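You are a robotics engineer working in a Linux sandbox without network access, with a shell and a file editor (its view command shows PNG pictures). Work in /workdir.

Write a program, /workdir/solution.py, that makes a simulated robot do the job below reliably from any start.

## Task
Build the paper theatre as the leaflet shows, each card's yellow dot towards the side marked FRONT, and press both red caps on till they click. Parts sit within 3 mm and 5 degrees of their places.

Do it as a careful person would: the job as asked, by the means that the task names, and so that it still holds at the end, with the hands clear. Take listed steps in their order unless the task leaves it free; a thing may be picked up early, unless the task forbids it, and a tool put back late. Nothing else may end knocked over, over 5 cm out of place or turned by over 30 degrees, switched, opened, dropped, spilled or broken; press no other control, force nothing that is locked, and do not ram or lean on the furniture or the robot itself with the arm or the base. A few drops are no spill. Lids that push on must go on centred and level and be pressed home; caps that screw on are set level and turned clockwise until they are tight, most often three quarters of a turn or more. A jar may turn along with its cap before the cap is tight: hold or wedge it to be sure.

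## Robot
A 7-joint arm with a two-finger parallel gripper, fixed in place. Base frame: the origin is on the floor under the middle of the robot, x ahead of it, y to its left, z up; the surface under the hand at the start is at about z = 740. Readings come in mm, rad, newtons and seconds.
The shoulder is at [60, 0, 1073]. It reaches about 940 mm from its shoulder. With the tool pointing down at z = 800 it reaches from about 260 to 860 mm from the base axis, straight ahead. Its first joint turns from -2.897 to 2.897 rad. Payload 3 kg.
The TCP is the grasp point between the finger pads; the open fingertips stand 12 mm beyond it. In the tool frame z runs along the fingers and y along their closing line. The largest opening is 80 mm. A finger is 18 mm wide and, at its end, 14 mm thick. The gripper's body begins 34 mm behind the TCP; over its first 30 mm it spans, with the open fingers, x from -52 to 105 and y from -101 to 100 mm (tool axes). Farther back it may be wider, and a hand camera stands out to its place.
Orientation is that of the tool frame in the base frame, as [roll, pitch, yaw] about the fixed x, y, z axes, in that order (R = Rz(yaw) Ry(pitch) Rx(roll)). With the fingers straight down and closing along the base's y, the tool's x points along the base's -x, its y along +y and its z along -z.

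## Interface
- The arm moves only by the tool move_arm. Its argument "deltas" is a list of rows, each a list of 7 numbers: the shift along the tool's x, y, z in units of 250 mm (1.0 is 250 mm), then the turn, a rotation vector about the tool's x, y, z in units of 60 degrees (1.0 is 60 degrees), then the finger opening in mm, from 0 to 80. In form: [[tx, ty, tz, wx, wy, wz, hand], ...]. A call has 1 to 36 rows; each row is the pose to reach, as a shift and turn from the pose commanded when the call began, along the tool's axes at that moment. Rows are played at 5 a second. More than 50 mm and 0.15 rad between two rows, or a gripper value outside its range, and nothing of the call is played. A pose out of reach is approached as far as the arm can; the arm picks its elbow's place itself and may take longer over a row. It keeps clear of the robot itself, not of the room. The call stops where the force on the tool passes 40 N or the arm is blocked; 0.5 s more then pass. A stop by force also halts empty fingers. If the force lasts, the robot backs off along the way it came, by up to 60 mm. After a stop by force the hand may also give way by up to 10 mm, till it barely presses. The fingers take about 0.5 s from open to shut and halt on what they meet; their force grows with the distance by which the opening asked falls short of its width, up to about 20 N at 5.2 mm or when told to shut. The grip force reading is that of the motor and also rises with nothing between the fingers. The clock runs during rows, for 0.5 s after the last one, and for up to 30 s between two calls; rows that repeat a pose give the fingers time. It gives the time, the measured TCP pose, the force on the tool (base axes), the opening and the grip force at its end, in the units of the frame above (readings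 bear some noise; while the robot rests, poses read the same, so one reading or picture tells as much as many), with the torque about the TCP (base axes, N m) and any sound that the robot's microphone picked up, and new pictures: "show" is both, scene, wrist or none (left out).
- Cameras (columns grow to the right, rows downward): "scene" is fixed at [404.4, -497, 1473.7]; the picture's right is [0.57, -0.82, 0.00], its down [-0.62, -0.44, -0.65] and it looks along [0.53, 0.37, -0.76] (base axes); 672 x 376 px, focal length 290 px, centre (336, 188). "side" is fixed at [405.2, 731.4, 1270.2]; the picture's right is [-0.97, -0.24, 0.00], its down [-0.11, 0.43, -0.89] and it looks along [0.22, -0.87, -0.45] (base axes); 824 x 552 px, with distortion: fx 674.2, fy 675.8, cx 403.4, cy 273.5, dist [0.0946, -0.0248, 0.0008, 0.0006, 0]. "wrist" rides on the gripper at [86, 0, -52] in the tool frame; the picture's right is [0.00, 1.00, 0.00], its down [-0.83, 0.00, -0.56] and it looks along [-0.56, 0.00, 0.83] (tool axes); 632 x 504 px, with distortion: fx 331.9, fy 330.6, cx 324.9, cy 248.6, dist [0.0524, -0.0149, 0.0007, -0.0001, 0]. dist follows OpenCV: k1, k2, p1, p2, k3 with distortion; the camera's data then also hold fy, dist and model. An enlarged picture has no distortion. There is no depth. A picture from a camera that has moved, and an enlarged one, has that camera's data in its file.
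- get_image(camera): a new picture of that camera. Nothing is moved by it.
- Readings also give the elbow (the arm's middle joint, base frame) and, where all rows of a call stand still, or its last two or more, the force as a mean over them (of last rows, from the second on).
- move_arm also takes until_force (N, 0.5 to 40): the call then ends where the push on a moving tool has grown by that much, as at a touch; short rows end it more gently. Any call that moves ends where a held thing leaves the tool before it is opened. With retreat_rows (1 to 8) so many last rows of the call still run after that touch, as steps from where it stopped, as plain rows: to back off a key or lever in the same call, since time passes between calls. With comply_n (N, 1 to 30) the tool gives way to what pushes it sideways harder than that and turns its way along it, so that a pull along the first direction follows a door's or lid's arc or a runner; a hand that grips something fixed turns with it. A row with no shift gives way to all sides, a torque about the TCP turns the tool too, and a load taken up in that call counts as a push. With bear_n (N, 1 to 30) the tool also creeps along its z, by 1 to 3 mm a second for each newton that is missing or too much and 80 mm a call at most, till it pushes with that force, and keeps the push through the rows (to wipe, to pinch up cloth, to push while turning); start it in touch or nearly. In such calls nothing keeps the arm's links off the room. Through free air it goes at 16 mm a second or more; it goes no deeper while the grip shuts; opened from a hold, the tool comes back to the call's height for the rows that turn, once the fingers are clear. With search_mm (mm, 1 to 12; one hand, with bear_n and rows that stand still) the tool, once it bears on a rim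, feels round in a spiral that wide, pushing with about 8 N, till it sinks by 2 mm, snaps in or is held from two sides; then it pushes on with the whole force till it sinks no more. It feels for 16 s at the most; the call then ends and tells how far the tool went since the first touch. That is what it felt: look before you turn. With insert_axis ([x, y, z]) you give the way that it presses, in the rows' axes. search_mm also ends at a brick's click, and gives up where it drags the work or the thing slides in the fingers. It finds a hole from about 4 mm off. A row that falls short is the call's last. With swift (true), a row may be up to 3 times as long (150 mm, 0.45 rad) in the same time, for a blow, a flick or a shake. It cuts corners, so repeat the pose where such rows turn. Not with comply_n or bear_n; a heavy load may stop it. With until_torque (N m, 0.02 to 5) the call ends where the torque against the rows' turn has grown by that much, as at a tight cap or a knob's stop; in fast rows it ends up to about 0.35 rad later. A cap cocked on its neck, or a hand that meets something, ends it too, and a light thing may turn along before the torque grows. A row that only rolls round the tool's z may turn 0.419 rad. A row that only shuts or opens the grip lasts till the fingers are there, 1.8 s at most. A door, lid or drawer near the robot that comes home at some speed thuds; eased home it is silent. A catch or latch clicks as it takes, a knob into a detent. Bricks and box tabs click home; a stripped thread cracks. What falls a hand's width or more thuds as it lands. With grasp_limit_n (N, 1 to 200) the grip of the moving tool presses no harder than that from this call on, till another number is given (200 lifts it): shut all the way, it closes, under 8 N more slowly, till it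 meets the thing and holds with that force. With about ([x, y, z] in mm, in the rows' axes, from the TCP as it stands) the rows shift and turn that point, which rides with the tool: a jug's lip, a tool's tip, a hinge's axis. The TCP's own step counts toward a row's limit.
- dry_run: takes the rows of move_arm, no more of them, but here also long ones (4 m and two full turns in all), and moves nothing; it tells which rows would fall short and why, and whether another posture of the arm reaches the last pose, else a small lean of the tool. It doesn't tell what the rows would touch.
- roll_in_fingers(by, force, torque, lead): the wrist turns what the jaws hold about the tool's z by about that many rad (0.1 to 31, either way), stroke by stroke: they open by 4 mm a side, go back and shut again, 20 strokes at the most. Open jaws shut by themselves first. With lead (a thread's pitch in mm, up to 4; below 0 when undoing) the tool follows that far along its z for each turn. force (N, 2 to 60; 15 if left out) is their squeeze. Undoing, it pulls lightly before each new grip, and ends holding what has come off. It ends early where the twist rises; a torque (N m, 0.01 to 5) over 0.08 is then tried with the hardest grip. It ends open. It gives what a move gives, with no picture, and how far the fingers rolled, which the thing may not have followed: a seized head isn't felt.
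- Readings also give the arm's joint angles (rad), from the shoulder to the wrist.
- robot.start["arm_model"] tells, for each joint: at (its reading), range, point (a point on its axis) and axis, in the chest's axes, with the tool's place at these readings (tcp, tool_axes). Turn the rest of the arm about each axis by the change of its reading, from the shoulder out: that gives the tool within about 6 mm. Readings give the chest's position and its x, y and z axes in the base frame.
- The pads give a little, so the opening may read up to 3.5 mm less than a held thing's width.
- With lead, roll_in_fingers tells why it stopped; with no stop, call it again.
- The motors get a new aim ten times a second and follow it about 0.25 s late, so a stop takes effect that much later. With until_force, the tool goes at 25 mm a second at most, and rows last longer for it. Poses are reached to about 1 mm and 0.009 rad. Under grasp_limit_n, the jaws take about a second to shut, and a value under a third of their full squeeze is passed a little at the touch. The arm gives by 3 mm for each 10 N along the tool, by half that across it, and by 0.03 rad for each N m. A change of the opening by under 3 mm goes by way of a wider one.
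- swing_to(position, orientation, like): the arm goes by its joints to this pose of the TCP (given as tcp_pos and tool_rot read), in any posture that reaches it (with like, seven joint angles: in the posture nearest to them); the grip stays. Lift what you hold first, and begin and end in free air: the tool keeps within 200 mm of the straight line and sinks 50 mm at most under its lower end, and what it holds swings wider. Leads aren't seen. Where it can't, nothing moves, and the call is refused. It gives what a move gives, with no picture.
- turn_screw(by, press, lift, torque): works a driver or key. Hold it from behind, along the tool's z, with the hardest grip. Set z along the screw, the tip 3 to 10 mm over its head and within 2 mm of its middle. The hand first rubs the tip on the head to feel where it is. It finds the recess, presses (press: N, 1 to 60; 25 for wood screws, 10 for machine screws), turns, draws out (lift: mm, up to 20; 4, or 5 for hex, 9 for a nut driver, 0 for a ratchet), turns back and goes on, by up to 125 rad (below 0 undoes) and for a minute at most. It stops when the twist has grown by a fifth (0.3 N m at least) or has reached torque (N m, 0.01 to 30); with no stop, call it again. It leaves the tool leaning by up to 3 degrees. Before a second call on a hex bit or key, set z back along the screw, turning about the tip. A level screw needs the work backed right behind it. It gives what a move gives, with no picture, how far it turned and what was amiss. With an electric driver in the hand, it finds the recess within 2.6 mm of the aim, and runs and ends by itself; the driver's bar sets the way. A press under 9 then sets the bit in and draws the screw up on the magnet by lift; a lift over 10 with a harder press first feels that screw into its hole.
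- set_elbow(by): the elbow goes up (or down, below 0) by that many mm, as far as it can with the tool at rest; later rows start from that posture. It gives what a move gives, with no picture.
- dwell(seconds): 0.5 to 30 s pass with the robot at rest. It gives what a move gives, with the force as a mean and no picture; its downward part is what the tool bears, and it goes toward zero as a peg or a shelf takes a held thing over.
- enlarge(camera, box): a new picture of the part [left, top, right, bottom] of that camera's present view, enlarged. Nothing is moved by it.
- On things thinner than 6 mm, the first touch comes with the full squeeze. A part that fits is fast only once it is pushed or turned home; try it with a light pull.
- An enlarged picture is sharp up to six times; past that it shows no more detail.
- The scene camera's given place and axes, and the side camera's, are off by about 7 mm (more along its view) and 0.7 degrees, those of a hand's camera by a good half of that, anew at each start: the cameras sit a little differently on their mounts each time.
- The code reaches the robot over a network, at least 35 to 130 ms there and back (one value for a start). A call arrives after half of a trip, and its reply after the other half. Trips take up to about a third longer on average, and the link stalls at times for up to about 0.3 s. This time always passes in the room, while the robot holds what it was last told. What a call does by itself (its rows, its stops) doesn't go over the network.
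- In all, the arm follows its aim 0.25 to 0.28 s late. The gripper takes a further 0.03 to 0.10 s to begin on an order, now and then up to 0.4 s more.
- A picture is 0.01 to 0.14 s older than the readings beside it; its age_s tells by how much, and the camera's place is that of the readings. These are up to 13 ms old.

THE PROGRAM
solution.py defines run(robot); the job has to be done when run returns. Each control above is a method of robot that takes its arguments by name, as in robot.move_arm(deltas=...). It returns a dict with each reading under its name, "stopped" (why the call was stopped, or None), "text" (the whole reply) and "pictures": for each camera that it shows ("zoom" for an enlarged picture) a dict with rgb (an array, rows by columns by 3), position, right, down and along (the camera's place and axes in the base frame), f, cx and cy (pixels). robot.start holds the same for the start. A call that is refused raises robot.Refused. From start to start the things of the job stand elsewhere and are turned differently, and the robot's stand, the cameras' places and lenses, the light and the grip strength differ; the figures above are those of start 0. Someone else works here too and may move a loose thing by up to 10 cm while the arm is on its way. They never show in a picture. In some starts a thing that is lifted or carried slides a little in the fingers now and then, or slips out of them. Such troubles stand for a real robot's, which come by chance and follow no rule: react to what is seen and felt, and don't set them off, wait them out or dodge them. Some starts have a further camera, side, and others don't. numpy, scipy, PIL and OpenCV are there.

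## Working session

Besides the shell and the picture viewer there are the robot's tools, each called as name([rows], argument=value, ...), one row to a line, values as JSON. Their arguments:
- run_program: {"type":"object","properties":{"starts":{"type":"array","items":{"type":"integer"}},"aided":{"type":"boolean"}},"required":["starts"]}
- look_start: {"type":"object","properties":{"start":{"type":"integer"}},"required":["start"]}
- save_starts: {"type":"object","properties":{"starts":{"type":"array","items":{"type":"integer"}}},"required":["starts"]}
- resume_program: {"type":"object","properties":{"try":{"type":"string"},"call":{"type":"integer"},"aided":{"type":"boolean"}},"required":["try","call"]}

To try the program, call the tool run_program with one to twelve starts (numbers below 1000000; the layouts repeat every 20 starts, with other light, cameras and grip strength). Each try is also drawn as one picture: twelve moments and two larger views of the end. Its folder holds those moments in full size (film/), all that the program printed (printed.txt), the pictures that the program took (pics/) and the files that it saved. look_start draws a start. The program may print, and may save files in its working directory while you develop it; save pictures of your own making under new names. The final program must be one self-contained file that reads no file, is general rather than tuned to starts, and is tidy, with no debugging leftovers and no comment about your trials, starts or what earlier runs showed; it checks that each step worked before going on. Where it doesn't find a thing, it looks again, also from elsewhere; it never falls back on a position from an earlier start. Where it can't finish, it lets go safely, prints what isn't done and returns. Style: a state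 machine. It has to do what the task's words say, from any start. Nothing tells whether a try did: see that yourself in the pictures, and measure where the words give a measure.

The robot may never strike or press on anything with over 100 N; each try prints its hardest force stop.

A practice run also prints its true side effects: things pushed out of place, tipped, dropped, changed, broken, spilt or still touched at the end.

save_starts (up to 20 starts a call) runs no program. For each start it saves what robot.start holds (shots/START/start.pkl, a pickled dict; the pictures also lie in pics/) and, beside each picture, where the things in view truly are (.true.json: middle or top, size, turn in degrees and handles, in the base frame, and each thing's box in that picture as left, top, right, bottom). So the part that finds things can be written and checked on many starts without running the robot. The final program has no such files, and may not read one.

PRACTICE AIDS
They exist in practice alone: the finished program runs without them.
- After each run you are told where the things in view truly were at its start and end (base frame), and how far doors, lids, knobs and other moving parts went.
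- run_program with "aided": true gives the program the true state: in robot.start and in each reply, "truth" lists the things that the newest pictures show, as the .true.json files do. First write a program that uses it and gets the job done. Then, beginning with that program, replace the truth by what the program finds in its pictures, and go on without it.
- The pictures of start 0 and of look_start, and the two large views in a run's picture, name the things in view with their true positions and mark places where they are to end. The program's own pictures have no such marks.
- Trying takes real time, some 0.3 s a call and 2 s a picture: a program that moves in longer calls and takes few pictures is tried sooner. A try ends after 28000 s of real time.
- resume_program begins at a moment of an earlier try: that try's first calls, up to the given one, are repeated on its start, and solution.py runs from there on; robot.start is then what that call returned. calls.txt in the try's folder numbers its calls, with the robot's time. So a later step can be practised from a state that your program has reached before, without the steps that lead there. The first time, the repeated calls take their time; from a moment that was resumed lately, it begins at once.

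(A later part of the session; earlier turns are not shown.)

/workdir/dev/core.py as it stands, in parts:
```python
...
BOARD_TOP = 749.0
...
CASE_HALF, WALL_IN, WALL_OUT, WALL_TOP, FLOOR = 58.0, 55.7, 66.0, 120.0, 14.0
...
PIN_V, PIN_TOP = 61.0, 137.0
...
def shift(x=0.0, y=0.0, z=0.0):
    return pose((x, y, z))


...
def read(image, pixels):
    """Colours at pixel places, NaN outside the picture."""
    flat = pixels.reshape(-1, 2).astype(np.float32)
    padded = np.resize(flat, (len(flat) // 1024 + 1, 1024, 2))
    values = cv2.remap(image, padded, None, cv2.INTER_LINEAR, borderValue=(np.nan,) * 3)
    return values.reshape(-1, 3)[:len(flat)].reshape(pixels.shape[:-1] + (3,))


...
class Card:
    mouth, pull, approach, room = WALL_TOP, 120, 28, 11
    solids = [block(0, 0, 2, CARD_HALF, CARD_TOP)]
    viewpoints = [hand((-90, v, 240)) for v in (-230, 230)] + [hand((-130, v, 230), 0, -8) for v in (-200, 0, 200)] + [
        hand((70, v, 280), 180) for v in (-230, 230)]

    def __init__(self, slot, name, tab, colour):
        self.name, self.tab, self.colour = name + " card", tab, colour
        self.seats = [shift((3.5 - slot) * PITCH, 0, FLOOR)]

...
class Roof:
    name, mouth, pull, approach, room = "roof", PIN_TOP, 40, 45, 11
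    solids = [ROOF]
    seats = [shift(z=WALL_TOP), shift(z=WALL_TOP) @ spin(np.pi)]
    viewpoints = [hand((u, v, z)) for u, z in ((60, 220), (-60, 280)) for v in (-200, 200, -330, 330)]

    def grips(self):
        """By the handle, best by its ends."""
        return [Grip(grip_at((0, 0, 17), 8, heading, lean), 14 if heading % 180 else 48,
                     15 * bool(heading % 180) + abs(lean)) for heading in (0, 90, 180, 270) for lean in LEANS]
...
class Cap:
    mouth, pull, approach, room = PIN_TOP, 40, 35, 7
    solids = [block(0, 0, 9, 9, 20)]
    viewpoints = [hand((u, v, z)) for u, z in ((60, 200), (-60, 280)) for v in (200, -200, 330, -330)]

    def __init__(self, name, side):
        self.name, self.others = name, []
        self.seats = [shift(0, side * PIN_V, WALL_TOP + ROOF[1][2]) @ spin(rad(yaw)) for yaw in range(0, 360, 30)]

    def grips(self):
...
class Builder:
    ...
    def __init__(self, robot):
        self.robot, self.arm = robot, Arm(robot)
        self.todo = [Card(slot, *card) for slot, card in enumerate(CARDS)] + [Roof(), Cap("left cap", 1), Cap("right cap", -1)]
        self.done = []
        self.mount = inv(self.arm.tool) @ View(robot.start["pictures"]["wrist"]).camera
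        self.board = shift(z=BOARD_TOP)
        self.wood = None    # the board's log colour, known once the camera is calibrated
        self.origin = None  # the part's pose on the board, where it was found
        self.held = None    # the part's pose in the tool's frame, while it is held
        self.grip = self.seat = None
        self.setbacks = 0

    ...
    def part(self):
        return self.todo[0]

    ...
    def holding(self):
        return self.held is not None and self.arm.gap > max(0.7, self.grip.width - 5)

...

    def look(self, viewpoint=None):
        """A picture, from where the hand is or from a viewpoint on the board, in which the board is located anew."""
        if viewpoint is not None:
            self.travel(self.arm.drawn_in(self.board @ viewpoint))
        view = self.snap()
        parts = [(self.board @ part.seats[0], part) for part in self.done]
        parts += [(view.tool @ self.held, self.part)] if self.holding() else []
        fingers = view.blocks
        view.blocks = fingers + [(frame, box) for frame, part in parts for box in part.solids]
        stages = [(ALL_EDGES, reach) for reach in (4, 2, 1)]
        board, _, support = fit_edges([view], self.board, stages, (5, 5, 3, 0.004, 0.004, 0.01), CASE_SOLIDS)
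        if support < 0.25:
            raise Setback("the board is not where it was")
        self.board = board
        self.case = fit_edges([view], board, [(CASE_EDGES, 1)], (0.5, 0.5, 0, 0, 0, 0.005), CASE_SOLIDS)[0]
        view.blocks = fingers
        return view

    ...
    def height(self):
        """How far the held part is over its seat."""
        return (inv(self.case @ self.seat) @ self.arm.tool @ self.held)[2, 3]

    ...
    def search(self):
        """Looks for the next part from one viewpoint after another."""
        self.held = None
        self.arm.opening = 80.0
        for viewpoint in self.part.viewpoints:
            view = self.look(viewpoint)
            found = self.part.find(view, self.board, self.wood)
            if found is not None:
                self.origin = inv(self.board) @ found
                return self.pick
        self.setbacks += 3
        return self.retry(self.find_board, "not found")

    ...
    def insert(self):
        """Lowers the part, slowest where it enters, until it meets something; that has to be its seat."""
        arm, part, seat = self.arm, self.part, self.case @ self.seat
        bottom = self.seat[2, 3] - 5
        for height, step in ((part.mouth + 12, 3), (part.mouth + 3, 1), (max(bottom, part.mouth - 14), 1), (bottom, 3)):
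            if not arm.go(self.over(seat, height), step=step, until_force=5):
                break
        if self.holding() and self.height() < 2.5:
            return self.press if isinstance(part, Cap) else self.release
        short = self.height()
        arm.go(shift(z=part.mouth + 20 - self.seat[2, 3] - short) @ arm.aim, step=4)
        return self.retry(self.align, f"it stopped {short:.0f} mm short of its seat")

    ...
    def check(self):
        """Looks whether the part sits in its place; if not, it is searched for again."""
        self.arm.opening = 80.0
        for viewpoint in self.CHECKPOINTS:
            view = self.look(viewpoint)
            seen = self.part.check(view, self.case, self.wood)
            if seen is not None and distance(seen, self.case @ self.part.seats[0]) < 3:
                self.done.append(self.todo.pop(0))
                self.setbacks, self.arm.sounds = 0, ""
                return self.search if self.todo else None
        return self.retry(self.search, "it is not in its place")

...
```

```bash
cd /workdir; cat dev/harness.py; cat dev/mk.py; cat dev/ld.py; ls runs
```

```text
# ================================================================= practice harness (not part of the final file)
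import pickle as _pk, time as _tm
_log = open("log.txt", "w"); _views = []; _last = {}
np.set_printoptions(precision=1, suppress=True, linewidth=250)
def L(*x): _log.write(" ".join(map(str, x)) + "\n"); _log.flush()
def _six(D): return np.r_[D[:3, 3], np.degrees(turn_of(D))].round(1)
def _wrap(cls, name, after=None, before=None):
    f = getattr(cls, name)
    def g(self, *a, **k):
        if before: before(self, *a, **k)
        r = f(self, *a, **k)
        if after: after(self, r, *a, **k)
        return r
    g.__name__ = name
    setattr(cls, name, g)
for _s in "find_board calibrate search pick carry align insert press release check give_up".split():
    _wrap(Builder, _s, before=lambda b, *a, _s=_s: (_last.update(b=b, state=_s), L("==", _s, b.part.name if b.todo else "", "t", b.arm.reply["time_s"], "cpu %.0f" % _tm.process_time())))
_wrap(Builder, "retry", before=lambda b, s, r: L("  !! RETRY", b.part.name if b.todo else "", r))
_wrap(Builder, "plan", lambda b, r, o: L("  plan", _six(o), r[0] and (round(np.degrees(heading_of(r[0].tool))), round(np.degrees(np.arcsin(r[0].tool[2, 0]))), round(np.degrees(heading_of(r[1] @ r[0].tool))))))
_wrap(Builder, "calibrate", lambda b, r, *a: L("  mount", _six(b.mount), "board", _six(b.board), "wood", b.wood.round(2).tolist()))
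def _go(a, ok, *g, **k):
    r = a.reply; b = _last.get("b"); heard = [l for l in r["text"].splitlines() if "heard" in l]
    if g or heard or r["stopped"] or a.opening == 0 and "show" not in k:
        e = _six(inv(g[-1]) @ a.tool) if g else ""
        L("    go", (inv(b.board) @ a.tool)[:3, 3], "err", e, "gap", a.gap, "F", r["ft_force"], "j7 %.2f" % r["joint angles"][6], (r["stopped"] or "")[:110], *heard)
_wrap(Arm, "go", _go)
def _snap(b, v):
    p = dict(b.arm.reply["pictures"]["wrist"]); rgb = p.pop("rgb"); t = b.arm.reply.get("truth"); t = t["things"] if isinstance(t, dict) else t
    p.update(tag=_last["state"], part=b.part.name, tool=v.tool, gap=v.gap, B=b.board, mount=b.mount, wood=b.wood, held=b.held, origin=b.origin, truth=t,
             png=cv2.imencode(".jpg", rgb[:, :, ::-1], [cv2.IMWRITE_JPEG_QUALITY, 96, cv2.IMWRITE_JPEG_SAMPLING_FACTOR, cv2.IMWRITE_JPEG_SAMPLING_FACTOR_444])[1])
    _last["truth"] = t
    with open("views.pks", "ab") as f: _pk.dump(p, f)
    _views.append(0)
_wrap(Builder, "snap", _snap)
_fe = fit_edges
def fit_edges(views, body, stages, *a, **k):
    r = _fe(views, body, stages, *a, **k)
    if stages[-1][0] is ALL_EDGES: L("   #%d board" % (len(_views) - 1), _six(inv(body) @ r[0]), "support %.2f" % r[2])
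    elif stages[-1][0] is CASE_EDGES: L("      case", _six(inv(body) @ r[0])[[0, 1, 5]], "support %.2f" % r[2])
    else: L("      shape support %.2f" % r[2])
    return r
_sb = spot_board
def spot_board(v):
    r = _sb(v); L("   spot %.2f" % r[0], _six(r[1])); return r
_wrap(Rim, "__init__", lambda s, r, *a: L("      rim offset", s.offset, "strength %.2f" % s.strength))
_wrap(Rim, "fit", lambda s, r: L("      rim score %.2f" % r[1]))
def _tr(p, r):
    ts = [t for t in _last.get("truth") or [] if (p.name if "cap" not in p.name else "cap") in t["name"]]
    if not ts or r is None: return ""
    t = min(ts, key=lambda t: norm(t["centre"] - r[:3, 3])); z = {Card: 52, Roof: 12, Cap: 10}[type(p)]
    return f"truth {apply(inv(r), t['centre']) - (0, 0, z)} tilt {t['tilt']}"
for _c in (Card, Roof, Cap):
    for _m in ("find", "confirm", "check"):
        _wrap(_c, _m, lambda p, r, v, board, *a, _m=_m: L("     ", _m, None if r is None else _six(inv(board) @ r), _tr(p, r)))
    _wrap(_c, "measure", lambda p, r, v, w, g: L("      measure", None if r is None else _six(inv(g) @ r), _tr(p, r)))
_wrap(Builder, "insert", lambda b, r: L("      HEIGHT %.1f" % b.height()) if b.held is not None and r.__name__ != "align" else 0)
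import sys
s=open('/workdir/dev/core.py').read()
if sys.argv[1:]!=['final']: s+=open('/workdir/dev/harness.py').read()
compile(s,'solution.py','exec'); open('/workdir/solution.py','w').write(s); print(len(s.splitlines()),'lines')
import pickle,cv2,numpy as np,glob
def load(run):
    ms=pickle.load(open(run+'/views.pkl','rb'))
    return ms
def rgb(m): return np.ascontiguousarray(cv2.imdecode(m['png'],1)[:,:,::-1])
def picture(m): return dict(m,rgb=rgb(m))
def sheet(ims,cols,out='pics/m.png',sc=1,flip=True,labels=None):
    o=[]
    for i,im in enumerate(ims):
        im=im[:,:,::-1] if im.ndim==3 else cv2.cvtColor(im,cv2.COLOR_GRAY2BGR)
        im=np.ascontiguousarray(im[::-1,::-1] if flip else im)
        if sc!=1: im=cv2.resize(im,None,fx=sc,fy=sc,interpolation=cv2.INTER_AREA if sc<1 else cv2.INTER_CUBIC)
        if labels: cv2.putText(im,str(labels[i]),(4,14),0,0.5,(0,255,255),1)
        o.append(im)
    h=max(i.shape[0] for i in o);w=max(i.shape[1] for i in o)
    o=[cv2.copyMakeBorder(i,0,h-i.shape[0],0,w-i.shape[1],0) for i in o]
    while len(o)%cols: o.append(np.zeros_like(o[0]))
    cv2.imwrite(out,np.vstack([np.hstack(o[r:r+cols]) for r in range(0,len(o),cols)]))
002_start0
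003_start0
004_start0
005_start0
006_start0
007_start0
008_start0
009_start0
010_start0
011_start0
012_start0
013_start13
013_start14
013_start17
014_start1
014_start2
014_start4
015_start10
015_start11
015_start12
015_start14
015_start17
015_start19
015_start3
015_start5
015_start6
015_start7
015_start8
015_start9
016_start0
017_start0
018_start0
019_start0
```

```bash
cd /workdir; python - <<'E'
s=open('dev/core.py').read()
s=s.replace('''    def look(self, viewpoint=None):
        """A picture, from where the hand is or from a viewpoint on the board, in which the board is located anew."""''','''    def look(self, viewpoint=None, placed=()):
        """A picture, from where the hand is or from a viewpoint on the board, in which the board is located anew."""''')
s=s.replace("for part in self.done]\n        parts +=","for part in (*self.done, *placed)]\n        parts +=")
s=s.replace("            view = self.look(viewpoint)\n            seen =","            view = self.look(viewpoint, [self.part])\n            seen =")
s=s.replace("self.board = shift(z=BOARD_TOP)\n","self.board = self.case = shift(z=BOARD_TOP)\n")
s=s.replace("        bottom = self.seat[2, 3] - 5\n","        bottom, arm.sounds = self.seat[2, 3] - 5, \"\"\n")
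s=s.replace('self.setbacks, self.arm.sounds = 0, ""','self.setbacks = 0')
s=s.replace("if self.holding() and self.height() < 2.5:","if self.holding() and self.height() < part.slack:")
s=s.replace("mouth, pull, approach, room = WALL_TOP, 120, 28, 11","mouth, pull, approach, room, slack = WALL_TOP, 120, 28, 11, 2.5")
s=s.replace('name, mouth, pull, approach, room = "roof", PIN_TOP, 40, 45, 11','name, mouth, pull, approach, room, slack = "roof", PIN_TOP, 40, 45, 11, 2.5')
s=s.replace("mouth, pull, approach, room = PIN_TOP, 40, 35, 7","mouth, pull, approach, room, slack = PIN_TOP, 40, 35, 7, 4.0")
open('dev/core.py','w').write(s)
E
python dev/mk.py; df -h /workdir | tail -1; du -sh runs
```

```text
1026 lines
/dev/vda        252G  2.4G   79G   3% /
670M	runs
```

run_program(starts=[14,17,18,2], aided=true)

```text
start 14: the program ran to its end; ended at 604 s after 283 calls; force stops 0; side effects: none; picture: runs/020_start14/film.png
truly, at the start (base frame, mm): window card middle [436.0, 605.0, 801.0], turned -45.0 degrees; fence card middle [472.0, 451.0, 801.0], turned -45.0 degrees; fir tree card middle [706.0, 218.0, 801.0], turned -45.0 degrees; cottage card middle [766.0, 278.0, 801.0], turned -45.0 degrees; snow hill card middle [377.0, 547.0, 801.0], turned -45.0 degrees; mountain card middle [532.0, 511.0, 801.0], turned -45.0 degrees; cloud card middle [801.0, 122.0, 801.0], turned -45.0 degrees; night sky card middle [861.0, 182.0, 801.0], turned -45.0 degrees; theatre roof middle [856.0, 318.0, 761.0], turned -45.0 degrees; pin cap middle [556.0, 614.0, 759.0], turned 171.0 degrees; pin cap middle [585.0, 571.0, 759.0], turned 135.0 degrees; theatre case middle [642.0, 387.0, 817.0], turned -45.0 degrees; paper theatre board middle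 [663.0, 409.0, 751.0], turned -45.0 degrees
truly, at the end (base frame, mm): window card middle [609.0, 355.0, 815.0], turned -45.0 degrees; fence card middle [619.0, 363.0, 815.0], turned -45.0 degrees; fir tree card middle [627.0, 373.0, 815.0], turned -45.0 degrees; cottage card middle [637.0, 382.0, 815.0], turned -45.0 degrees; snow hill card middle [647.0, 391.0, 815.0], turned -45.0 degrees; mountain card middle [656.0, 400.0, 815.0], turned -45.0 degrees; cloud card middle [665.0, 410.0, 815.0], turned -45.0 degrees; night sky card middle [674.0, 420.0, 815.0], turned -45.0 degrees; theatre roof middle [641.0, 387.0, 881.0], turned -45.0 degrees; pin cap middle [685.0, 344.0, 886.0], turned 172.0 degrees; pin cap middle [599.0, 430.0, 886.0], turned 137.0 degrees; theatre case middle [642.0, 387.0, 817.0], turned -45.0 degrees; paper theatre board middle [663.0, 409.0, 751.0], turned -45.0 degrees; paper theatre leaflet middle [879.0, 570.0, 873.0], turned -47.0 degrees
fence card: it stopped 30 mm short of its seat
fence card: it stopped 44 mm short of its seat
fence card: it stopped 50 mm short of its seat
left cap: it stopped 11 mm short of its seat
left cap: it stopped 11 mm short of its seat
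the theatre is built

start 17: the program ran to its end; ended at 481 s after 215 calls; force stops 0; side effects: none; picture: runs/020_start17/film.png
truly, at the start (base frame, mm): window card middle [294.0, 747.0, 801.0], turned -45.0 degrees; fence card middle [331.0, 593.0, 801.0], turned -45.0 degrees; fir tree card middle [564.0, 359.0, 801.0], turned -45.0 degrees; cottage card middle [624.0, 419.0, 801.0], turned -45.0 degrees; snow hill card middle [235.0, 688.0, 801.0], turned -45.0 degrees; mountain card middle [391.0, 653.0, 801.0], turned -45.0 degrees; cloud card middle [660.0, 264.0, 801.0], turned -45.0 degrees; night sky card middle [720.0, 324.0, 801.0], turned -45.0 degrees; theatre roof middle [714.0, 460.0, 761.0], turned -45.0 degrees; pin cap middle [398.0, 759.0, 759.0], turned 135.0 degrees; pin cap middle [462.0, 721.0, 759.0], turned 1.0 degrees; theatre case middle [501.0, 529.0, 817.0], turned -45.0 degrees; paper theatre board middle [522.0, 550.0, 751.0], turned -45.0 degrees
truly, at the end (base frame, mm): window card middle [469.0, 497.0, 815.0], turned -45.0 degrees; fence card middle [479.0, 506.0, 815.0], turned -45.0 degrees; fir tree card middle [488.0, 515.0, 815.0], turned -45.0 degrees; cottage card middle [497.0, 525.0, 815.0], turned -45.0 degrees; snow hill card middle [506.0, 533.0, 815.0], turned -45.0 degrees; mountain card middle [515.0, 542.0, 815.0], turned -45.0 degrees; cloud card middle [525.0, 552.0, 815.0], turned -45.0 degrees; night sky card middle [534.0, 561.0, 815.0], turned -45.0 degrees; theatre roof middle [502.0, 528.0, 881.0], turned -45.0 degrees; pin cap middle [398.0, 759.0, 759.0], turned 135.0 degrees; pin cap middle [462.0, 721.0, 759.0], turned 1.0 degrees; theatre case middle [501.0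, 529.0, 817.0], turned -45.0 degrees; paper theatre board middle [522.0, 550.0, 751.0], turned -45.0 degrees; paper theatre leaflet middle [670.0, 770.0, 873.0], turned -50.0 degrees; yellow baby t-shirt middle [433.0, 967.0, 771.0], its own corners (two of the hem, then the upper outer ends) [[404.0, 896.0, 741.0], [439.0, 950.0, 742.0], [520.0, 983.0, 746.0], [344.0, 1000.0, 741.0]], the middle of its top edge [448.0, 1057.0, 749.0], 23% lying open
fence card: it stopped 4 mm short of its seat
left cap: there is no way to grip it
left cap: there is no way to grip it
left cap: there is no way to grip it
not done: left cap, right cap

start 18: the program ran to its end; ended at 540 s after 254 calls; force stops 0; side effects: none; picture: runs/020_start18/film.png
truly, at the start (base frame, mm): window card middle [330.0, 711.0, 801.0], turned -45.0 degrees; fence card middle [366.0, 557.0, 801.0], turned -45.0 degrees; fir tree card middle [600.0, 324.0, 801.0], turned -45.0 degrees; cottage card middle [660.0, 384.0, 801.0], turned -45.0 degrees; snow hill card middle [271.0, 653.0, 801.0], turned -45.0 degrees; mountain card middle [426.0, 617.0, 801.0], turned -45.0 degrees; cloud card middle [695.0, 228.0, 801.0], turned -45.0 degrees; night sky card middle [755.0, 288.0, 801.0], turned -45.0 degrees; theatre roof middle [750.0, 424.0, 761.0], turned -45.0 degrees; pin cap middle [420.0, 709.0, 759.0], turned 112.0 degrees; pin cap middle [458.0, 684.0, 759.0], turned 178.0 degrees; theatre case middle [536.0, 494.0, 817.0], turned -45.0 degrees; paper theatre board middle [557.0, 515.0, 751.0], turned -45.0 degrees
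truly, at the end (base frame, mm): window card middle [503.0, 461.0, 815.0], turned -44.0 degrees; fence card middle [512.0, 470.0, 815.0], turned -45.0 degrees; fir tree card middle [522.0, 479.0, 815.0], turned -45.0 degrees; cottage card middle [531.0, 488.0, 815.0], turned -45.0 degrees; snow hill card middle [540.0, 498.0, 815.0], turned -45.0 degrees; mountain card middle [549.0, 507.0, 815.0], turned -45.0 degrees; cloud card middle [559.0, 516.0, 815.0], turned -45.0 degrees; night sky card middle [568.0, 525.0, 815.0], turned -45.0 degrees; theatre roof middle [536.0, 493.0, 881.0], turned -44.0 degrees; pin cap middle [579.0, 450.0, 886.0], turned 114.0 degrees; pin cap middle [492.0, 536.0, 886.0], turned 179.0 degrees; theatre case middle [535.0, 493.0, 817.0], turned -45.0 degrees; paper theatre board middle [557.0, 514.0, 751.0], turned -45.0 degrees; paper theatre leaflet middle [732.0, 705.0, 873.0], turned -46.0 degrees
cloud card: it stopped 5 mm short of its seat
the theatre is built

start 2: the program ran to its end; ended at 534 s after 248 calls; force stops 0; side effects: none; picture: runs/020_start2/film.png
truly, at the start (base frame, mm): window card middle [365.0, 605.0, 801.0], turned -45.0 degrees; fence card middle [402.0, 451.0, 801.0], turned -45.0 degrees; fir tree card middle [635.0, 218.0, 801.0], turned -45.0 degrees; cottage card middle [695.0, 278.0, 801.0], turned -45.0 degrees; snow hill card middle [306.0, 547.0, 801.0], turned -45.0 degrees; mountain card middle [462.0, 511.0, 801.0], turned -45.0 degrees; cloud card middle [730.0, 122.0, 801.0], turned -45.0 degrees; night sky card middle [791.0, 182.0, 801.0], turned -45.0 degrees; theatre roof middle [785.0, 318.0, 761.0], turned -45.0 degrees; pin cap middle [469.0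, 617.0, 759.0], turned 135.0 degrees; pin cap middle [504.0, 572.0, 759.0], turned -64.0 degrees
truly, at the end (base frame, mm): window card middle [538.0, 355.0, 815.0], turned -45.0 degrees; fence card middle [547.0, 365.0, 815.0], turned -45.0 degrees; fir tree card middle [557.0, 374.0, 815.0], turned -45.0 degrees; cottage card middle [566.0, 383.0, 815.0], turned -45.0 degrees; snow hill card middle [575.0, 393.0, 815.0], turned -45.0 degrees; mountain card middle [584.0, 401.0, 815.0], turned -45.0 degrees; cloud card middle [593.0, 410.0, 815.0], turned -45.0 degrees; night sky card middle [603.0, 419.0, 815.0], turned -45.0 degrees; theatre roof middle [571.0, 388.0, 881.0], turned -45.0 degrees; pin cap middle [614.0, 344.0, 886.0], turned 135.0 degrees; pin cap middle [528.0, 430.0, 886.0], turned -30.0 degrees; theatre case middle [571.0, 387.0, 817.0], turned -45.0 degrees; paper theatre board middle [593.0, 409.0, 751.0], turned -45.0 degrees; paper theatre leaflet middle [809.0, 566.0, 873.0], turned -49.0 degrees
the theatre is built
```

```bash
cd /workdir; awk '/== search fence/,/== search window/' runs/020_start14/log.txt | cut -c1-220
```

```text
== search fence card t 303.2 cpu 6
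    go [ -90.  -230.4  239.3] err [-0.  -0.4  0.7  0.  -0.2 -0.4] gap 79.8 F [0.1, 0.0, -0.6] j7 -0.54 
   #31 board [ 0.1 -0.   0.4  0.1 -0.1  0.1] support 0.68
      case [ 0.  -0.1  0.1] support 0.50
      find None 
    go [-91.3 230.1 238.6] err [ 1.3  0.1  1.4  0.1 -0.1 -0.4] gap 79.8 F [-0.3, -0.2, -0.6] j7 0.21 
   #32 board [-0.8 -0.2 -0.3 -0.2  0.  -0.1] support 0.65
      case [-0.1 -0.1 -0.2] support 0.49
      find [-75.3 165.8   0.    0.    0.   -0. ] truth [-0.1 -0.4 -0.5] tilt 0
== pick fence card t 312.6 cpu 6
  plan [-75.3 165.8   0.    0.    0.   -0. ] (90, 8, 90)
    go [-76.8 140.1 134.2] err [-0.2  1.5 -2.8  0.1 -0.1 -0.1] gap 23.9 F [-0.1, -1.1, 0.6] j7 -1.25 
   #33 board [ 0.6  0.1 -1.   0.2  0.2  0.1] support 0.75
      case [-0.  -0.1 -0.1] support 0.64
      rim offset -0.75 strength 0.82
      confirm [-76.1 165.8   0.   -0.   -0.   -0. ] truth [ 0.2 -0.1 -0.5] tilt 0
    go [-76.2 140.  113.2] err [-0.1  0.1 -1.8  0.2  0.1  0.1] gap 23.9 F [0.0, 0.3, -0.7] j7 -1.23 
    go [-76.3 139.5 103.9] err [ 0.1  0.2 -0.5  0.2  0.1  0.1] gap 23.9 F [0.0, 0.1, -0.5] j7 -1.22 
    go [-76.3 139.5 104. ] err  gap 1.7 F [1.0, -0.3, -0.3] j7 -1.22 
== carry fence card t 323.5 cpu 7
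    go [-76.  139.3 121.8] err [ 0.3 -0.3 -0.2  0.1  0.1  0. ] gap 1.7 F [0.3, 0.2, 0.4] j7 -1.24 
    go [-76.1 139.1 222.5] err [ 0.3 -0.   0.9 -0.2  0.   0.1] gap 1.7 F [0.2, -0.1, -0.4] j7 -1.33 
    go [-29.7 -24.6 267.4] err [-1.9 -2.9  1.3 -0.1 -0.3 -0.2] gap 1.7 F [-0.4, 0.3, -0.1] j7 -1.62 
== align fence card t 329.8 cpu 7
    go [-33.8 -25.4 247.3] err [-1.2  1.2  1.5 -0.1 -0.3 -0.1] gap 1.7 F [-0.2, 0.1, 0.6] j7 -1.61 
   #34 board [-0.2  0.3  0.2 -0.1 -0.1 -0.1] support 0.74
      case [ 0.  -0.  -0.1] support 0.64
      rim offset 0.25 strength 0.77
      rim score 4.89
      measure [ 0.2  0.  -0.4  0.1 -0.   0. ] truth [-0.1  0.2  0. ] tilt 1
== insert fence card t 332.7 cpu 7
    go [-33.2 -26.9 235.5] err [ 0.7  0.4  1.  -0.2  0.1 -0.2] gap 1.7 F [-0.8, 0.5, -0.1] j7 -1.60 
    go [-32.4 -26.2 226.9] err [ 0.  -0.4  0.5 -0.1  0.1 -0.2] gap 1.7 F [-0.3, -0.3, 0.0] j7 -1.59 
    go [-32.4 -25.7 211.4] err [-0.2 -0.4 -1.   0.2  0.1 -0.2] gap 1.7 F [0.4, -0.5, -0.6] j7 -1.58 
    go [-32.  -25.4 148.8] err [  4.3  -0.8 -35.1   0.2   0.2  -0.2] gap 1.7 F [-1.4, -1.4, 0.9] j7 -1.54 stopped in row 23: the force on the tool changed by as much as was asked; the commanded pose now lies on the r
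    go [-33.6 -26.2 244.7] err [ 1.   1.3 -0.1  0.1 -0.1 -0. ] gap 1.7 F [-0.1, 0.3, -1.2] j7 -1.60 
  !! RETRY fence card it stopped 30 mm short of its seat
== align fence card t 351.1 cpu 7
    go [-32.2 -26.5 249. ] err [ 0.4 -0.6  0.5 -0.3  0.1  0.3] gap 1.7 F [0.7, 0.3, -0.2] j7 -1.60 
   #35 board [ 0.2 -0.2  0.2 -0.1 -0.1 -0.1] support 0.73
      case [ 0.   0.  -0.1] support 0.64
      rim offset -0.25 strength 0.74
      rim score 5.12
      measure [-0.2  0.  -0.1 -0.   0.   0. ] truth [-0.3 -0.8 -0.5] tilt 1
== insert fence card t 352.6 cpu 7
    go [-32.3 -25.7 237.5] err [-0.3 -0.2 -1.1  0.1 -0.1  0.2] gap 1.7 F [-0.3, 0.4, 0.5] j7 -1.59 
    go [-31.  -25.7 227.8] err [-0.3 -1.5 -0.4  0.  -0.1  0.2] gap 1.7 F [-0.1, 0.1, -0.1] j7 -1.58 
    go [-32.5 -25.1 210.9] err [-0.9 -0.  -0.6  0.1 -0.1  0.3] gap 1.7 F [0.3, -0.5, 0.1] j7 -1.57 
    go [-31.7 -25.5 162.2] err [  6.2  -0.8 -48.3  -0.2  -0.2  -0. ] gap 1.7 F [-0.8, 0.0, -0.2] j7 -1.54 stopped in row 18: the force on the tool changed by as much as was asked; the commanded pose now lies on the r
    go [-32.7 -25.7 244.2] err [ 0.2  0.8  0.2  0.1 -0.   0.1] gap 1.7 F [-0.3, 0.2, -0.4] j7 -1.59 
  !! RETRY fence card it stopped 44 mm short of its seat
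== align fence card t 370.0 cpu 7
    go [-33.  -26.8 249.4] err [ 0.7  0.5  0.2 -0.1 -0.2  0.1] gap 1.7 F [-0.3, 0.1, 0.3] j7 -1.60 
   #36 board [-0.4  0.4  0.1  0.1  0.1  0.1] support 0.73
      case [ 0.  -0.  -0.1] support 0.62
      rim offset 0.0 strength 0.75
      rim score 5.03
      measure [-0.  -0.  -0.1 -0.  -0.  -0. ] truth [-0.2 -0.5 -0.7] tilt 0
== insert fence card t 371.5 cpu 7
    go [-33.2 -25.4 237.5] err [-0.6  0.7 -1.1  0.  -0.  -0.2] gap 1.7 F [-0.5, 0.9, -0.6] j7 -1.60 
    go [-32.8 -26.7 227.9] err [ 0.7  0.3 -0.3  0.2 -0.  -0.2] gap 1.7 F [-0.5, -0.4, 0.2] j7 -1.59 
    go [-32.5 -25.4 211.1] err [-0.7 -0.  -0.7  0.2  0.  -0.2] gap 1.7 F [1.0, -0.3, 0.2] j7 -1.58 
    go [-31.3 -26.7 168.7] err [  8.3  -1.2 -54.6  -0.1  -0.   -0.2] gap 1.7 F [-0.8, -0.8, -0.7] j7 -1.55 stopped in row 16: the force on the tool changed by as much as was asked; the commanded pose now lies on the r
    go [-32.6 -25.6 244.6] err [-0.9  1.1 -0.2  0.2  0.  -0. ] gap 1.7 F [0.7, -1.1, 0.4] j7 -1.60 
  !! RETRY fence card it stopped 50 mm short of its seat
== align fence card t 388.2 cpu 7
    go [-32.6 -26.  250. ] err [-0.1  0.1 -0.5 -0.  -0.   0.2] gap 1.7 F [0.3, -0.5, -0.8] j7 -1.60 
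   #37 board [ 0.1 -0.4 -0.2 -0.1  0.1  0. ] support 0.72
      case [ 0. -0. -0.] support 0.62
      rim offset 0.25 strength 0.80
      rim score 4.83
      measure [ 0.2 -0.1 -0.  -0.   0.  -0. ] truth [-0.1 -0.5 -0.4] tilt 0
== insert fence card t 389.7 cpu 7
    go [-32.2 -26.6 235.4] err [ 0.3 -0.5  1.2 -0.3 -0.1 -0.3] gap 1.7 F [0.2, 0.4, 0.6] j7 -1.60 
    go [-32.1 -26.5 226.4] err [ 0.3 -0.6  1.1 -0.3 -0.1 -0.2] gap 1.7 F [-0.3, 0.1, -0.3] j7 -1.59 
    go [-33.  -26.1 211.4] err [ 0.1  0.2 -0.9 -0.1  0.1  0.1] gap 1.7 F [0.0, -0.1, 0.6] j7 -1.57 
    go [-32.3 -27.1 119. ] err [ 1.7 -0.4 -5.3 -0.1  0.1 -0. ] gap 1.7 F [0.1, -0.6, 1.1] j7 -1.51 stopped in row 33: the force on the tool changed by as much as was asked; the commanded pose now lies on the r
      HEIGHT 0.5
== release fence card t 405.0 cpu 7
    go [-32.8 -25.4 149.3] err [-1.6  0.4 -0.5  0.  -0.   0. ] gap 15.6 F [-0.3, -0.6, -0.3] j7 -1.53 
== check fence card t 407.8 cpu 7
    go [-49.3  -0.6 230. ] err [-0.7 -0.6 -0.1  0.1 -0.3  0.1] gap 79.8 F [-1.3, 0.0, -0.5] j7 -0.15 
   #38 board [ 0.6 -0.2  0.6  0.  -0.3  0. ] support 0.62
      case [ 0.1 -0.   0. ] support 0.51
      find [-33.   -1.3   0.    0.   -0.    0. ] truth [-0.   0.7 -0.3] tilt 0
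      check [-33.   -1.3  14.    0.   -0.    0. ] truth [-0.   0.7 -0.3] tilt 0
== search window card t 412.1 cpu 7
```

```bash
cd /workdir; awk '/== search left cap/,/== search right/' runs/020_start14/log.txt | cut -c1-220; echo; awk '/== search left cap/,/== give_up/' runs/020_start17/log.txt | cut -c1-220 | head -30
```

```text
== search left cap t 507.5 cpu 9
    go [ 58.  198.7 198.5] err [ 2.  -1.3  1.5  0.1  0.1  0.2] gap 79.9 F [0.6, 0.2, -0.6] j7 0.12 
   #48 board [-0.7 -0.1  0.  -0.1 -0.2 -0. ] support 0.99
      case [-0. -0.  0.] support 0.60
      shape support 1.00
      confirm [ 90.6 170.3   0.    0.   -0.    0. ] truth [ 0.  -0.8 -0.3] tilt 0
      shape support 1.00
      confirm [100.6 221.3   0.    0.   -0.    0. ] truth [-0.2 -0.9 -0.3] tilt 0
      find [ 90.6 170.3   0.    0.   -0.    0. ] truth [ 0.  -0.8 -0.3] tilt 0
== pick left cap t 510.7 cpu 10
  plan [ 90.6 170.3   0.    0.   -0.    0. ] (-15, 0, -15)
    go [ 91.  167.3  48.4] err [-1.2 -2.8  2.1 -0.1 -0.2 -0.2] gap 31.9 F [0.6, 1.2, 0.2] j7 0.32 
   #49 board [ 1.6 -1.2 -0.8 -0.   0.1  0.1] support 0.97
      case [ 0. -0. -0.] support 0.00
      shape support 1.00
      confirm [ 90.  170.8   0.   -0.   -0.   -0. ] truth [-0.7 -0.3  0.7] tilt 0
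    go [ 89.3 170.3  23.6] err [ 0.5 -0.7 -0.1 -0.1 -0.1 -0.1] gap 31.9 F [-0.3, 0.2, 1.1] j7 0.32 
    go [ 89.3 169.6  15.8] err [ 0.4 -1.3 -0.3 -0.1 -0.1 -0.1] gap 31.9 F [-0.8, 0.2, -0.4] j7 0.32 
    go [ 89.3 169.8  15.9] err  gap 16.5 F [0.8, 0.6, -0.2] j7 0.32 
== carry left cap t 519.8 cpu 10
    go [ 88.9 170.3  33.8] err [ 0.8 -0.3 -0.2 -0.1 -0.1 -0.1] gap 16.5 F [-0.7, 0.0, 0.1] j7 0.32 
    go [ 88.7 170.5  55.8] err [ 1.1 -0.6 -0.3 -0.1 -0.1 -0.1] gap 16.5 F [0.6, 0.1, -0.8] j7 0.32 
    go [  0.1  63.4 180.7] err [0.1 2.3 0.1 0.  0.2 0.3] gap 16.5 F [-0.2, 0.0, 0.3] j7 0.18 
== align left cap t 525.2 cpu 10
    go [ -0.2  61.2 177. ] err [-0.2  0.2  0.8 -0.1  0.2  0.4] gap 16.5 F [0.7, 0.0, 0.6] j7 0.17 
   #50 board [-1.1  0.9  0.6  0.1  0.  -0. ] support 0.60
      case [-0.1 -0.2 -0. ] support 0.30
      shape support 0.98
      measure [-0.1  0.   1.2 -0.  -0.  -0. ] truth [-1.2  0.3  0.1] tilt 1
== insert left cap t 526.7 cpu 10
    go [ -0.3  61.3 163.4] err [-0.   0.4  0.2  0.   0.2  0.3] gap 16.5 F [0.0, -0.1, 0.8] j7 0.17 
    go [ -0.5  61.2 154.9] err [ 0.2  0.3 -0.3  0.   0.  -0.2] gap 16.5 F [0.1, -0.9, -1.3] j7 0.17 
    go [ -0.3  61.7 151.7] err [  0.    0.8 -14.1   0.    0.   -0.2] gap 16.5 F [-0.7, -0.6, 1.4] j7 0.17 stopped in row 8: the force on the tool changed by as much as was asked; the commanded pose now lies on the ro
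    go [  0.4  62.5 170.8] err [-0.4  0.9  0.8 -0.  -0.   0. ] gap 16.5 F [-0.3, 0.2, 0.3] j7 0.17 
  !! RETRY left cap it stopped 11 mm short of its seat
== align left cap t 534.5 cpu 10
    go [ -0.2  60.9 176.6] err [-0.3  0.1  0.   0.   0.   0.2] gap 16.5 F [0.3, 0.5, -0.3] j7 0.17 
   #51 board [ 0.3  0.2  0.1 -0.  -0.   0.1] support 0.59
      case [-0.2 -0.1 -0. ] support 0.28
      shape support 0.95
      measure [-0.1  0.   0.1 -0.  -0.   0. ] truth [-1.4  0.1  0.2] tilt 1
== insert left cap t 536.3 cpu 10
    go [  0.6  59.7 163.5] err [-1.2 -0.9 -0.   0.   0.1 -0.1] gap 16.5 F [0.5, 0.1, -0.4] j7 0.17 
    go [ -0.7  61.1 155. ] err [ 0.4  0.1 -0.5  0.1  0.1 -0.1] gap 16.5 F [-0.3, 0.1, -0.4] j7 0.17 
    go [ -0.7  60.4 151.1] err [  0.2  -0.6 -13.6   0.1   0.1  -0.1] gap 16.5 F [-0.1, 0.4, 0.2] j7 0.17 stopped in row 8: the force on the tool changed by as much as was asked; the commanded pose now lies on the ro
    go [ -0.8  60.7 173.4] err [ 0.2  0.2 -1.9 -0.1 -0.   0. ] gap 16.5 F [0.3, 0.1, 0.6] j7 0.17 
  !! RETRY left cap it stopped 11 mm short of its seat
== align left cap t 544.5 cpu 10
    go [  0.1  60.6 176.3] err [-0.5 -0.2  0.2  0.   0.1  0.3] gap 16.5 F [-0.4, 0.0, -0.4] j7 0.17 
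   #52 board [-0.1  0.1  0.  -0.   0.1 -0.1] support 0.55
      case [-0.5 -0.1  0.1] support 0.32
      shape support 0.96
      measure [-0.1  0.   0.  -0.  -0.  -0. ] truth [-0.2  0.2  0.3] tilt 1
== insert left cap t 546.0 cpu 10
    go [ -1.8  60.5 162.6] err [ 0.8 -0.8  0.8 -0.  -0.3  0.2] gap 16.5 F [0.0, 0.2, 0.5] j7 0.17 
    go [ -1.7  61.9 154.4] err [ 1.   0.6  0.  -0.  -0.1  0.1] gap 16.5 F [-0.4, 0.3, 0.0] j7 0.17 
    go [ -0.3  60.4 142.3] err [-0.7 -0.4 -4.9 -0.  -0.1  0.1] gap 16.5 F [0.2, 0.3, 0.9] j7 0.17 stopped in row 15: the force on the tool changed by as much as was asked; the commanded pose now lies on the r
      HEIGHT 1.9
== press left cap t 553.6 cpu 10
    go [ -0.2  60.5 142.2] err [-0.1  0.1 -1.1 -0.  -0.1 -0. ] gap 16.5 F [1.1, 0.1, 2.9] j7 0.17 
    go [ -0.4  60.6 142.1] err [ 0.2  0.  -1.1  0.  -0.1  0.1] gap 16.5 F [2.5, 1.5, 3.3] j7 0.17 
    go [ -0.1  60.6 142. ] err [-0.2  0.1 -1.7 -0.  -0.1 -0.1] gap 16.5 F [0.1, -0.1, 6.0] j7 0.17 
    go [  0.3  60.6 141.9] err [-0.5  0.2 -2.2 -0.  -0.  -0. ] gap 16.5 F [-0.6, -0.7, 7.1] j7 0.17 
    go [  0.2  60.8 140.6] err [-0.2  0.3 -1.4  0.  -0.   0.1] gap 16.5 F [-2.5, -2.0, 11.0] j7 0.17  heard: snap
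== release left cap t 559.5 cpu 10
    go [ -1.1  61.  166. ] err [1.2 0.1 3.5 0.  0.1 0.1] gap 32.0 F [-0.3, -0.3, 0.4] j7 0.17 
== check left cap t 563.1 cpu 10
    go [-47.9  -2.6 226.8] err [-2.3 -2.6  3.   0.1  0.4 -0.3] gap 79.6 F [0.3, 0.0, -1.3] j7 -0.18 
   #53 board [ 0.2 -0.1 -0.  -0.   0.  -0.1] support 0.66
      case [-0.2  0.   0. ] support 0.28
      shape support 1.00
      confirm [  0.2  61.2 126.    0.   -0.    0. ] truth [-0.6 -0.7  0.9] tilt 0
      check [  0.2  61.2 126.    0.   -0.    0. ] truth [-0.6 -0.7  0.9] tilt 0
== search right cap t 565.5 cpu 10

== search left cap t 471.0 cpu 9
    go [ 45.1 196.2 201.9] err [-0.   1.4 -1.9 -0.   0.1 -0.2] gap 79.6 F [-0.3, 1.0, 1.3] j7 0.43 
   #46 board [-0.3 -0.5 -0.1 -0.1 -0.1  0. ] support 0.94
      case [-0. -0.  0.] support 0.60
      shape support 1.00
      confirm [ 90.3 235.3   0.   -0.   -0.    0. ] truth [ 0.3  0.2 -0.1] tilt 0
      shape support 1.00
      confirm [109.3 163.2   0.   -0.   -0.    0. ] truth [-0.4  0.1 -0.1] tilt 0
      find [109.3 163.2   0.   -0.   -0.    0. ] truth [-0.4  0.1 -0.1] tilt 0
== pick left cap t 474.4 cpu 9
  plan [109.3 163.2   0.   -0.   -0.    0. ] None
  !! RETRY left cap there is no way to grip it
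== search left cap t 474.4 cpu 9
    go [ 44.7 195.4 200.4] err [ 0.4  0.6 -0.4 -0.1  0.2 -0.1] gap 79.6 F [-0.1, 0.4, -0.7] j7 0.43 
   #47 board [ 0.  -0.  -0.1  0.   0.  -0. ] support 0.94
      case [ 0.  0. -0.] support 0.60
      shape support 0.94
      confirm [ 90.6 235.4   0.    0.    0.   -0. ] truth [-0.   0.1 -0.1] tilt 0
      shape support 1.00
      confirm [109.5 163.2   0.    0.    0.   -0. ] truth [-0.6  0.2 -0. ] tilt 0
      find [109.5 163.2   0.    0.    0.   -0. ] truth [-0.6  0.2 -0. ] tilt 0
== pick left cap t 476.7 cpu 9
  plan [109.5 163.2   0.    0.    0.   -0. ] None
  !! RETRY left cap there is no way to grip it
== search left cap t 476.7 cpu 10
    go [ 44.6 194.6 200.2] err [ 0.5 -0.1 -0.2 -0.1  0.2 -0.1] gap 79.6 F [1.2, -1.5, 0.3] j7 0.43 
   #48 board [-0.2  0.1 -0.1 -0.  -0.   0. ] support 0.94
      case [ 0.  0. -0.] support 0.60
      shape support 0.98
      confirm [ 90.6 235.4   0.    0.   -0.    0. ] truth [0.3 0.  0.1] tilt 0
```

```bash
cd /workdir; ls runs/020_start14 runs/020_start14/film | head -40; head -8 runs/020_start14/calls.txt | cut -c1-200; grep -n "35[01]\.[0-9]" runs/020_start14/calls.txt | cut -c1-300; cat dev/t_plan.py
```

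```text
runs/020_start14:
calls.txt
film
film.png
log.txt
pics
printed.txt
solution.py
views.pks

runs/020_start14/film:
00_0s.png
01_19s.png
02_53s.png
03_85s.png
04_116s.png
05_151s.png
06_201s.png
07_252s.png
08_317s.png
09_391s.png
10_513s.png
11_604s.png
1 1.2 s move_arm
2 1.2 s get_image
3 4.8 s move_arm
4 5.6 s move_arm
5 9.0 s move_arm
6 9.8 s move_arm
7 13.5 s move_arm
8 14.3 s move_arm
156:156 351.1 s move_arm
157:157 351.8 s move_arm
import sys; sys.path.insert(0,'/workdir/dev')
from core import *
import pickle,json,time
H={'night':(10,-300),'cottage':(10,-165),'mountain':(10,165),'window':(6.7,300),'cloud':(-75,-300),'fir':(-75,-165),'fence':(-75,165),'snow':(-75,300)}
class R: pass
for n in range(20):
    r=R(); r.start=pickle.load(open(f'/workdir/shots/{n}/start.pkl','rb'))
    import glob
    ts={}
    for f in glob.glob(f'/workdir/shots/{n}/**/*.true.json',recursive=True):
        j=json.load(open(f)); 
        for t in (j if isinstance(j,list) else j['things']): ts.setdefault(t['name'],{})[tuple(t['centre'])]=t
    t=[list(v.values())[0] for k,v in ts.items() if k.split()[0] in H and 'window' not in k][0]; B=shift(*t['centre'][:2],749)@spin(rad(t['yaw']+90))@shift(*-np.array(H[t['name'].split()[0]]))
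    if np.cos(np.arctan2(B[1,0],B[0,0])-np.arctan2(B[1,3],B[0,3]))<0: B=B@spin(np.pi)
    b=Builder(r); b.board=B; o=[]; t0=time.time()
    for i in range(11):
        p=b.part
        if i<8: origin=shift(*H[p.name.split()[0]])
        elif i==8: origin=shift(102,-200)
        else: origin=shift(90,(170,235)[i-9]); p.others=[B@shift(90,235)] if i==9 else []
        g,s=b.plan(origin)
        if g is None: o.append('NONE')
        else: o.append('%d/%d'%(np.round(np.degrees(heading_of(g.tool))),np.round(np.degrees(np.arcsin(g.tool[2,0]))))+('!' if i<8 and g.cost>=40 else '')+('>%d'%np.round(np.degrees(heading_of(s@g.tool))) if i>=8 else ''))
        b.todo.pop(0)
    print(n,B[:2,3],round(np.degrees(np.arctan2(B[1,0],B[0,0]))),b.arm.shoulder.round(),*o,round(time.time()-t0,1))
```

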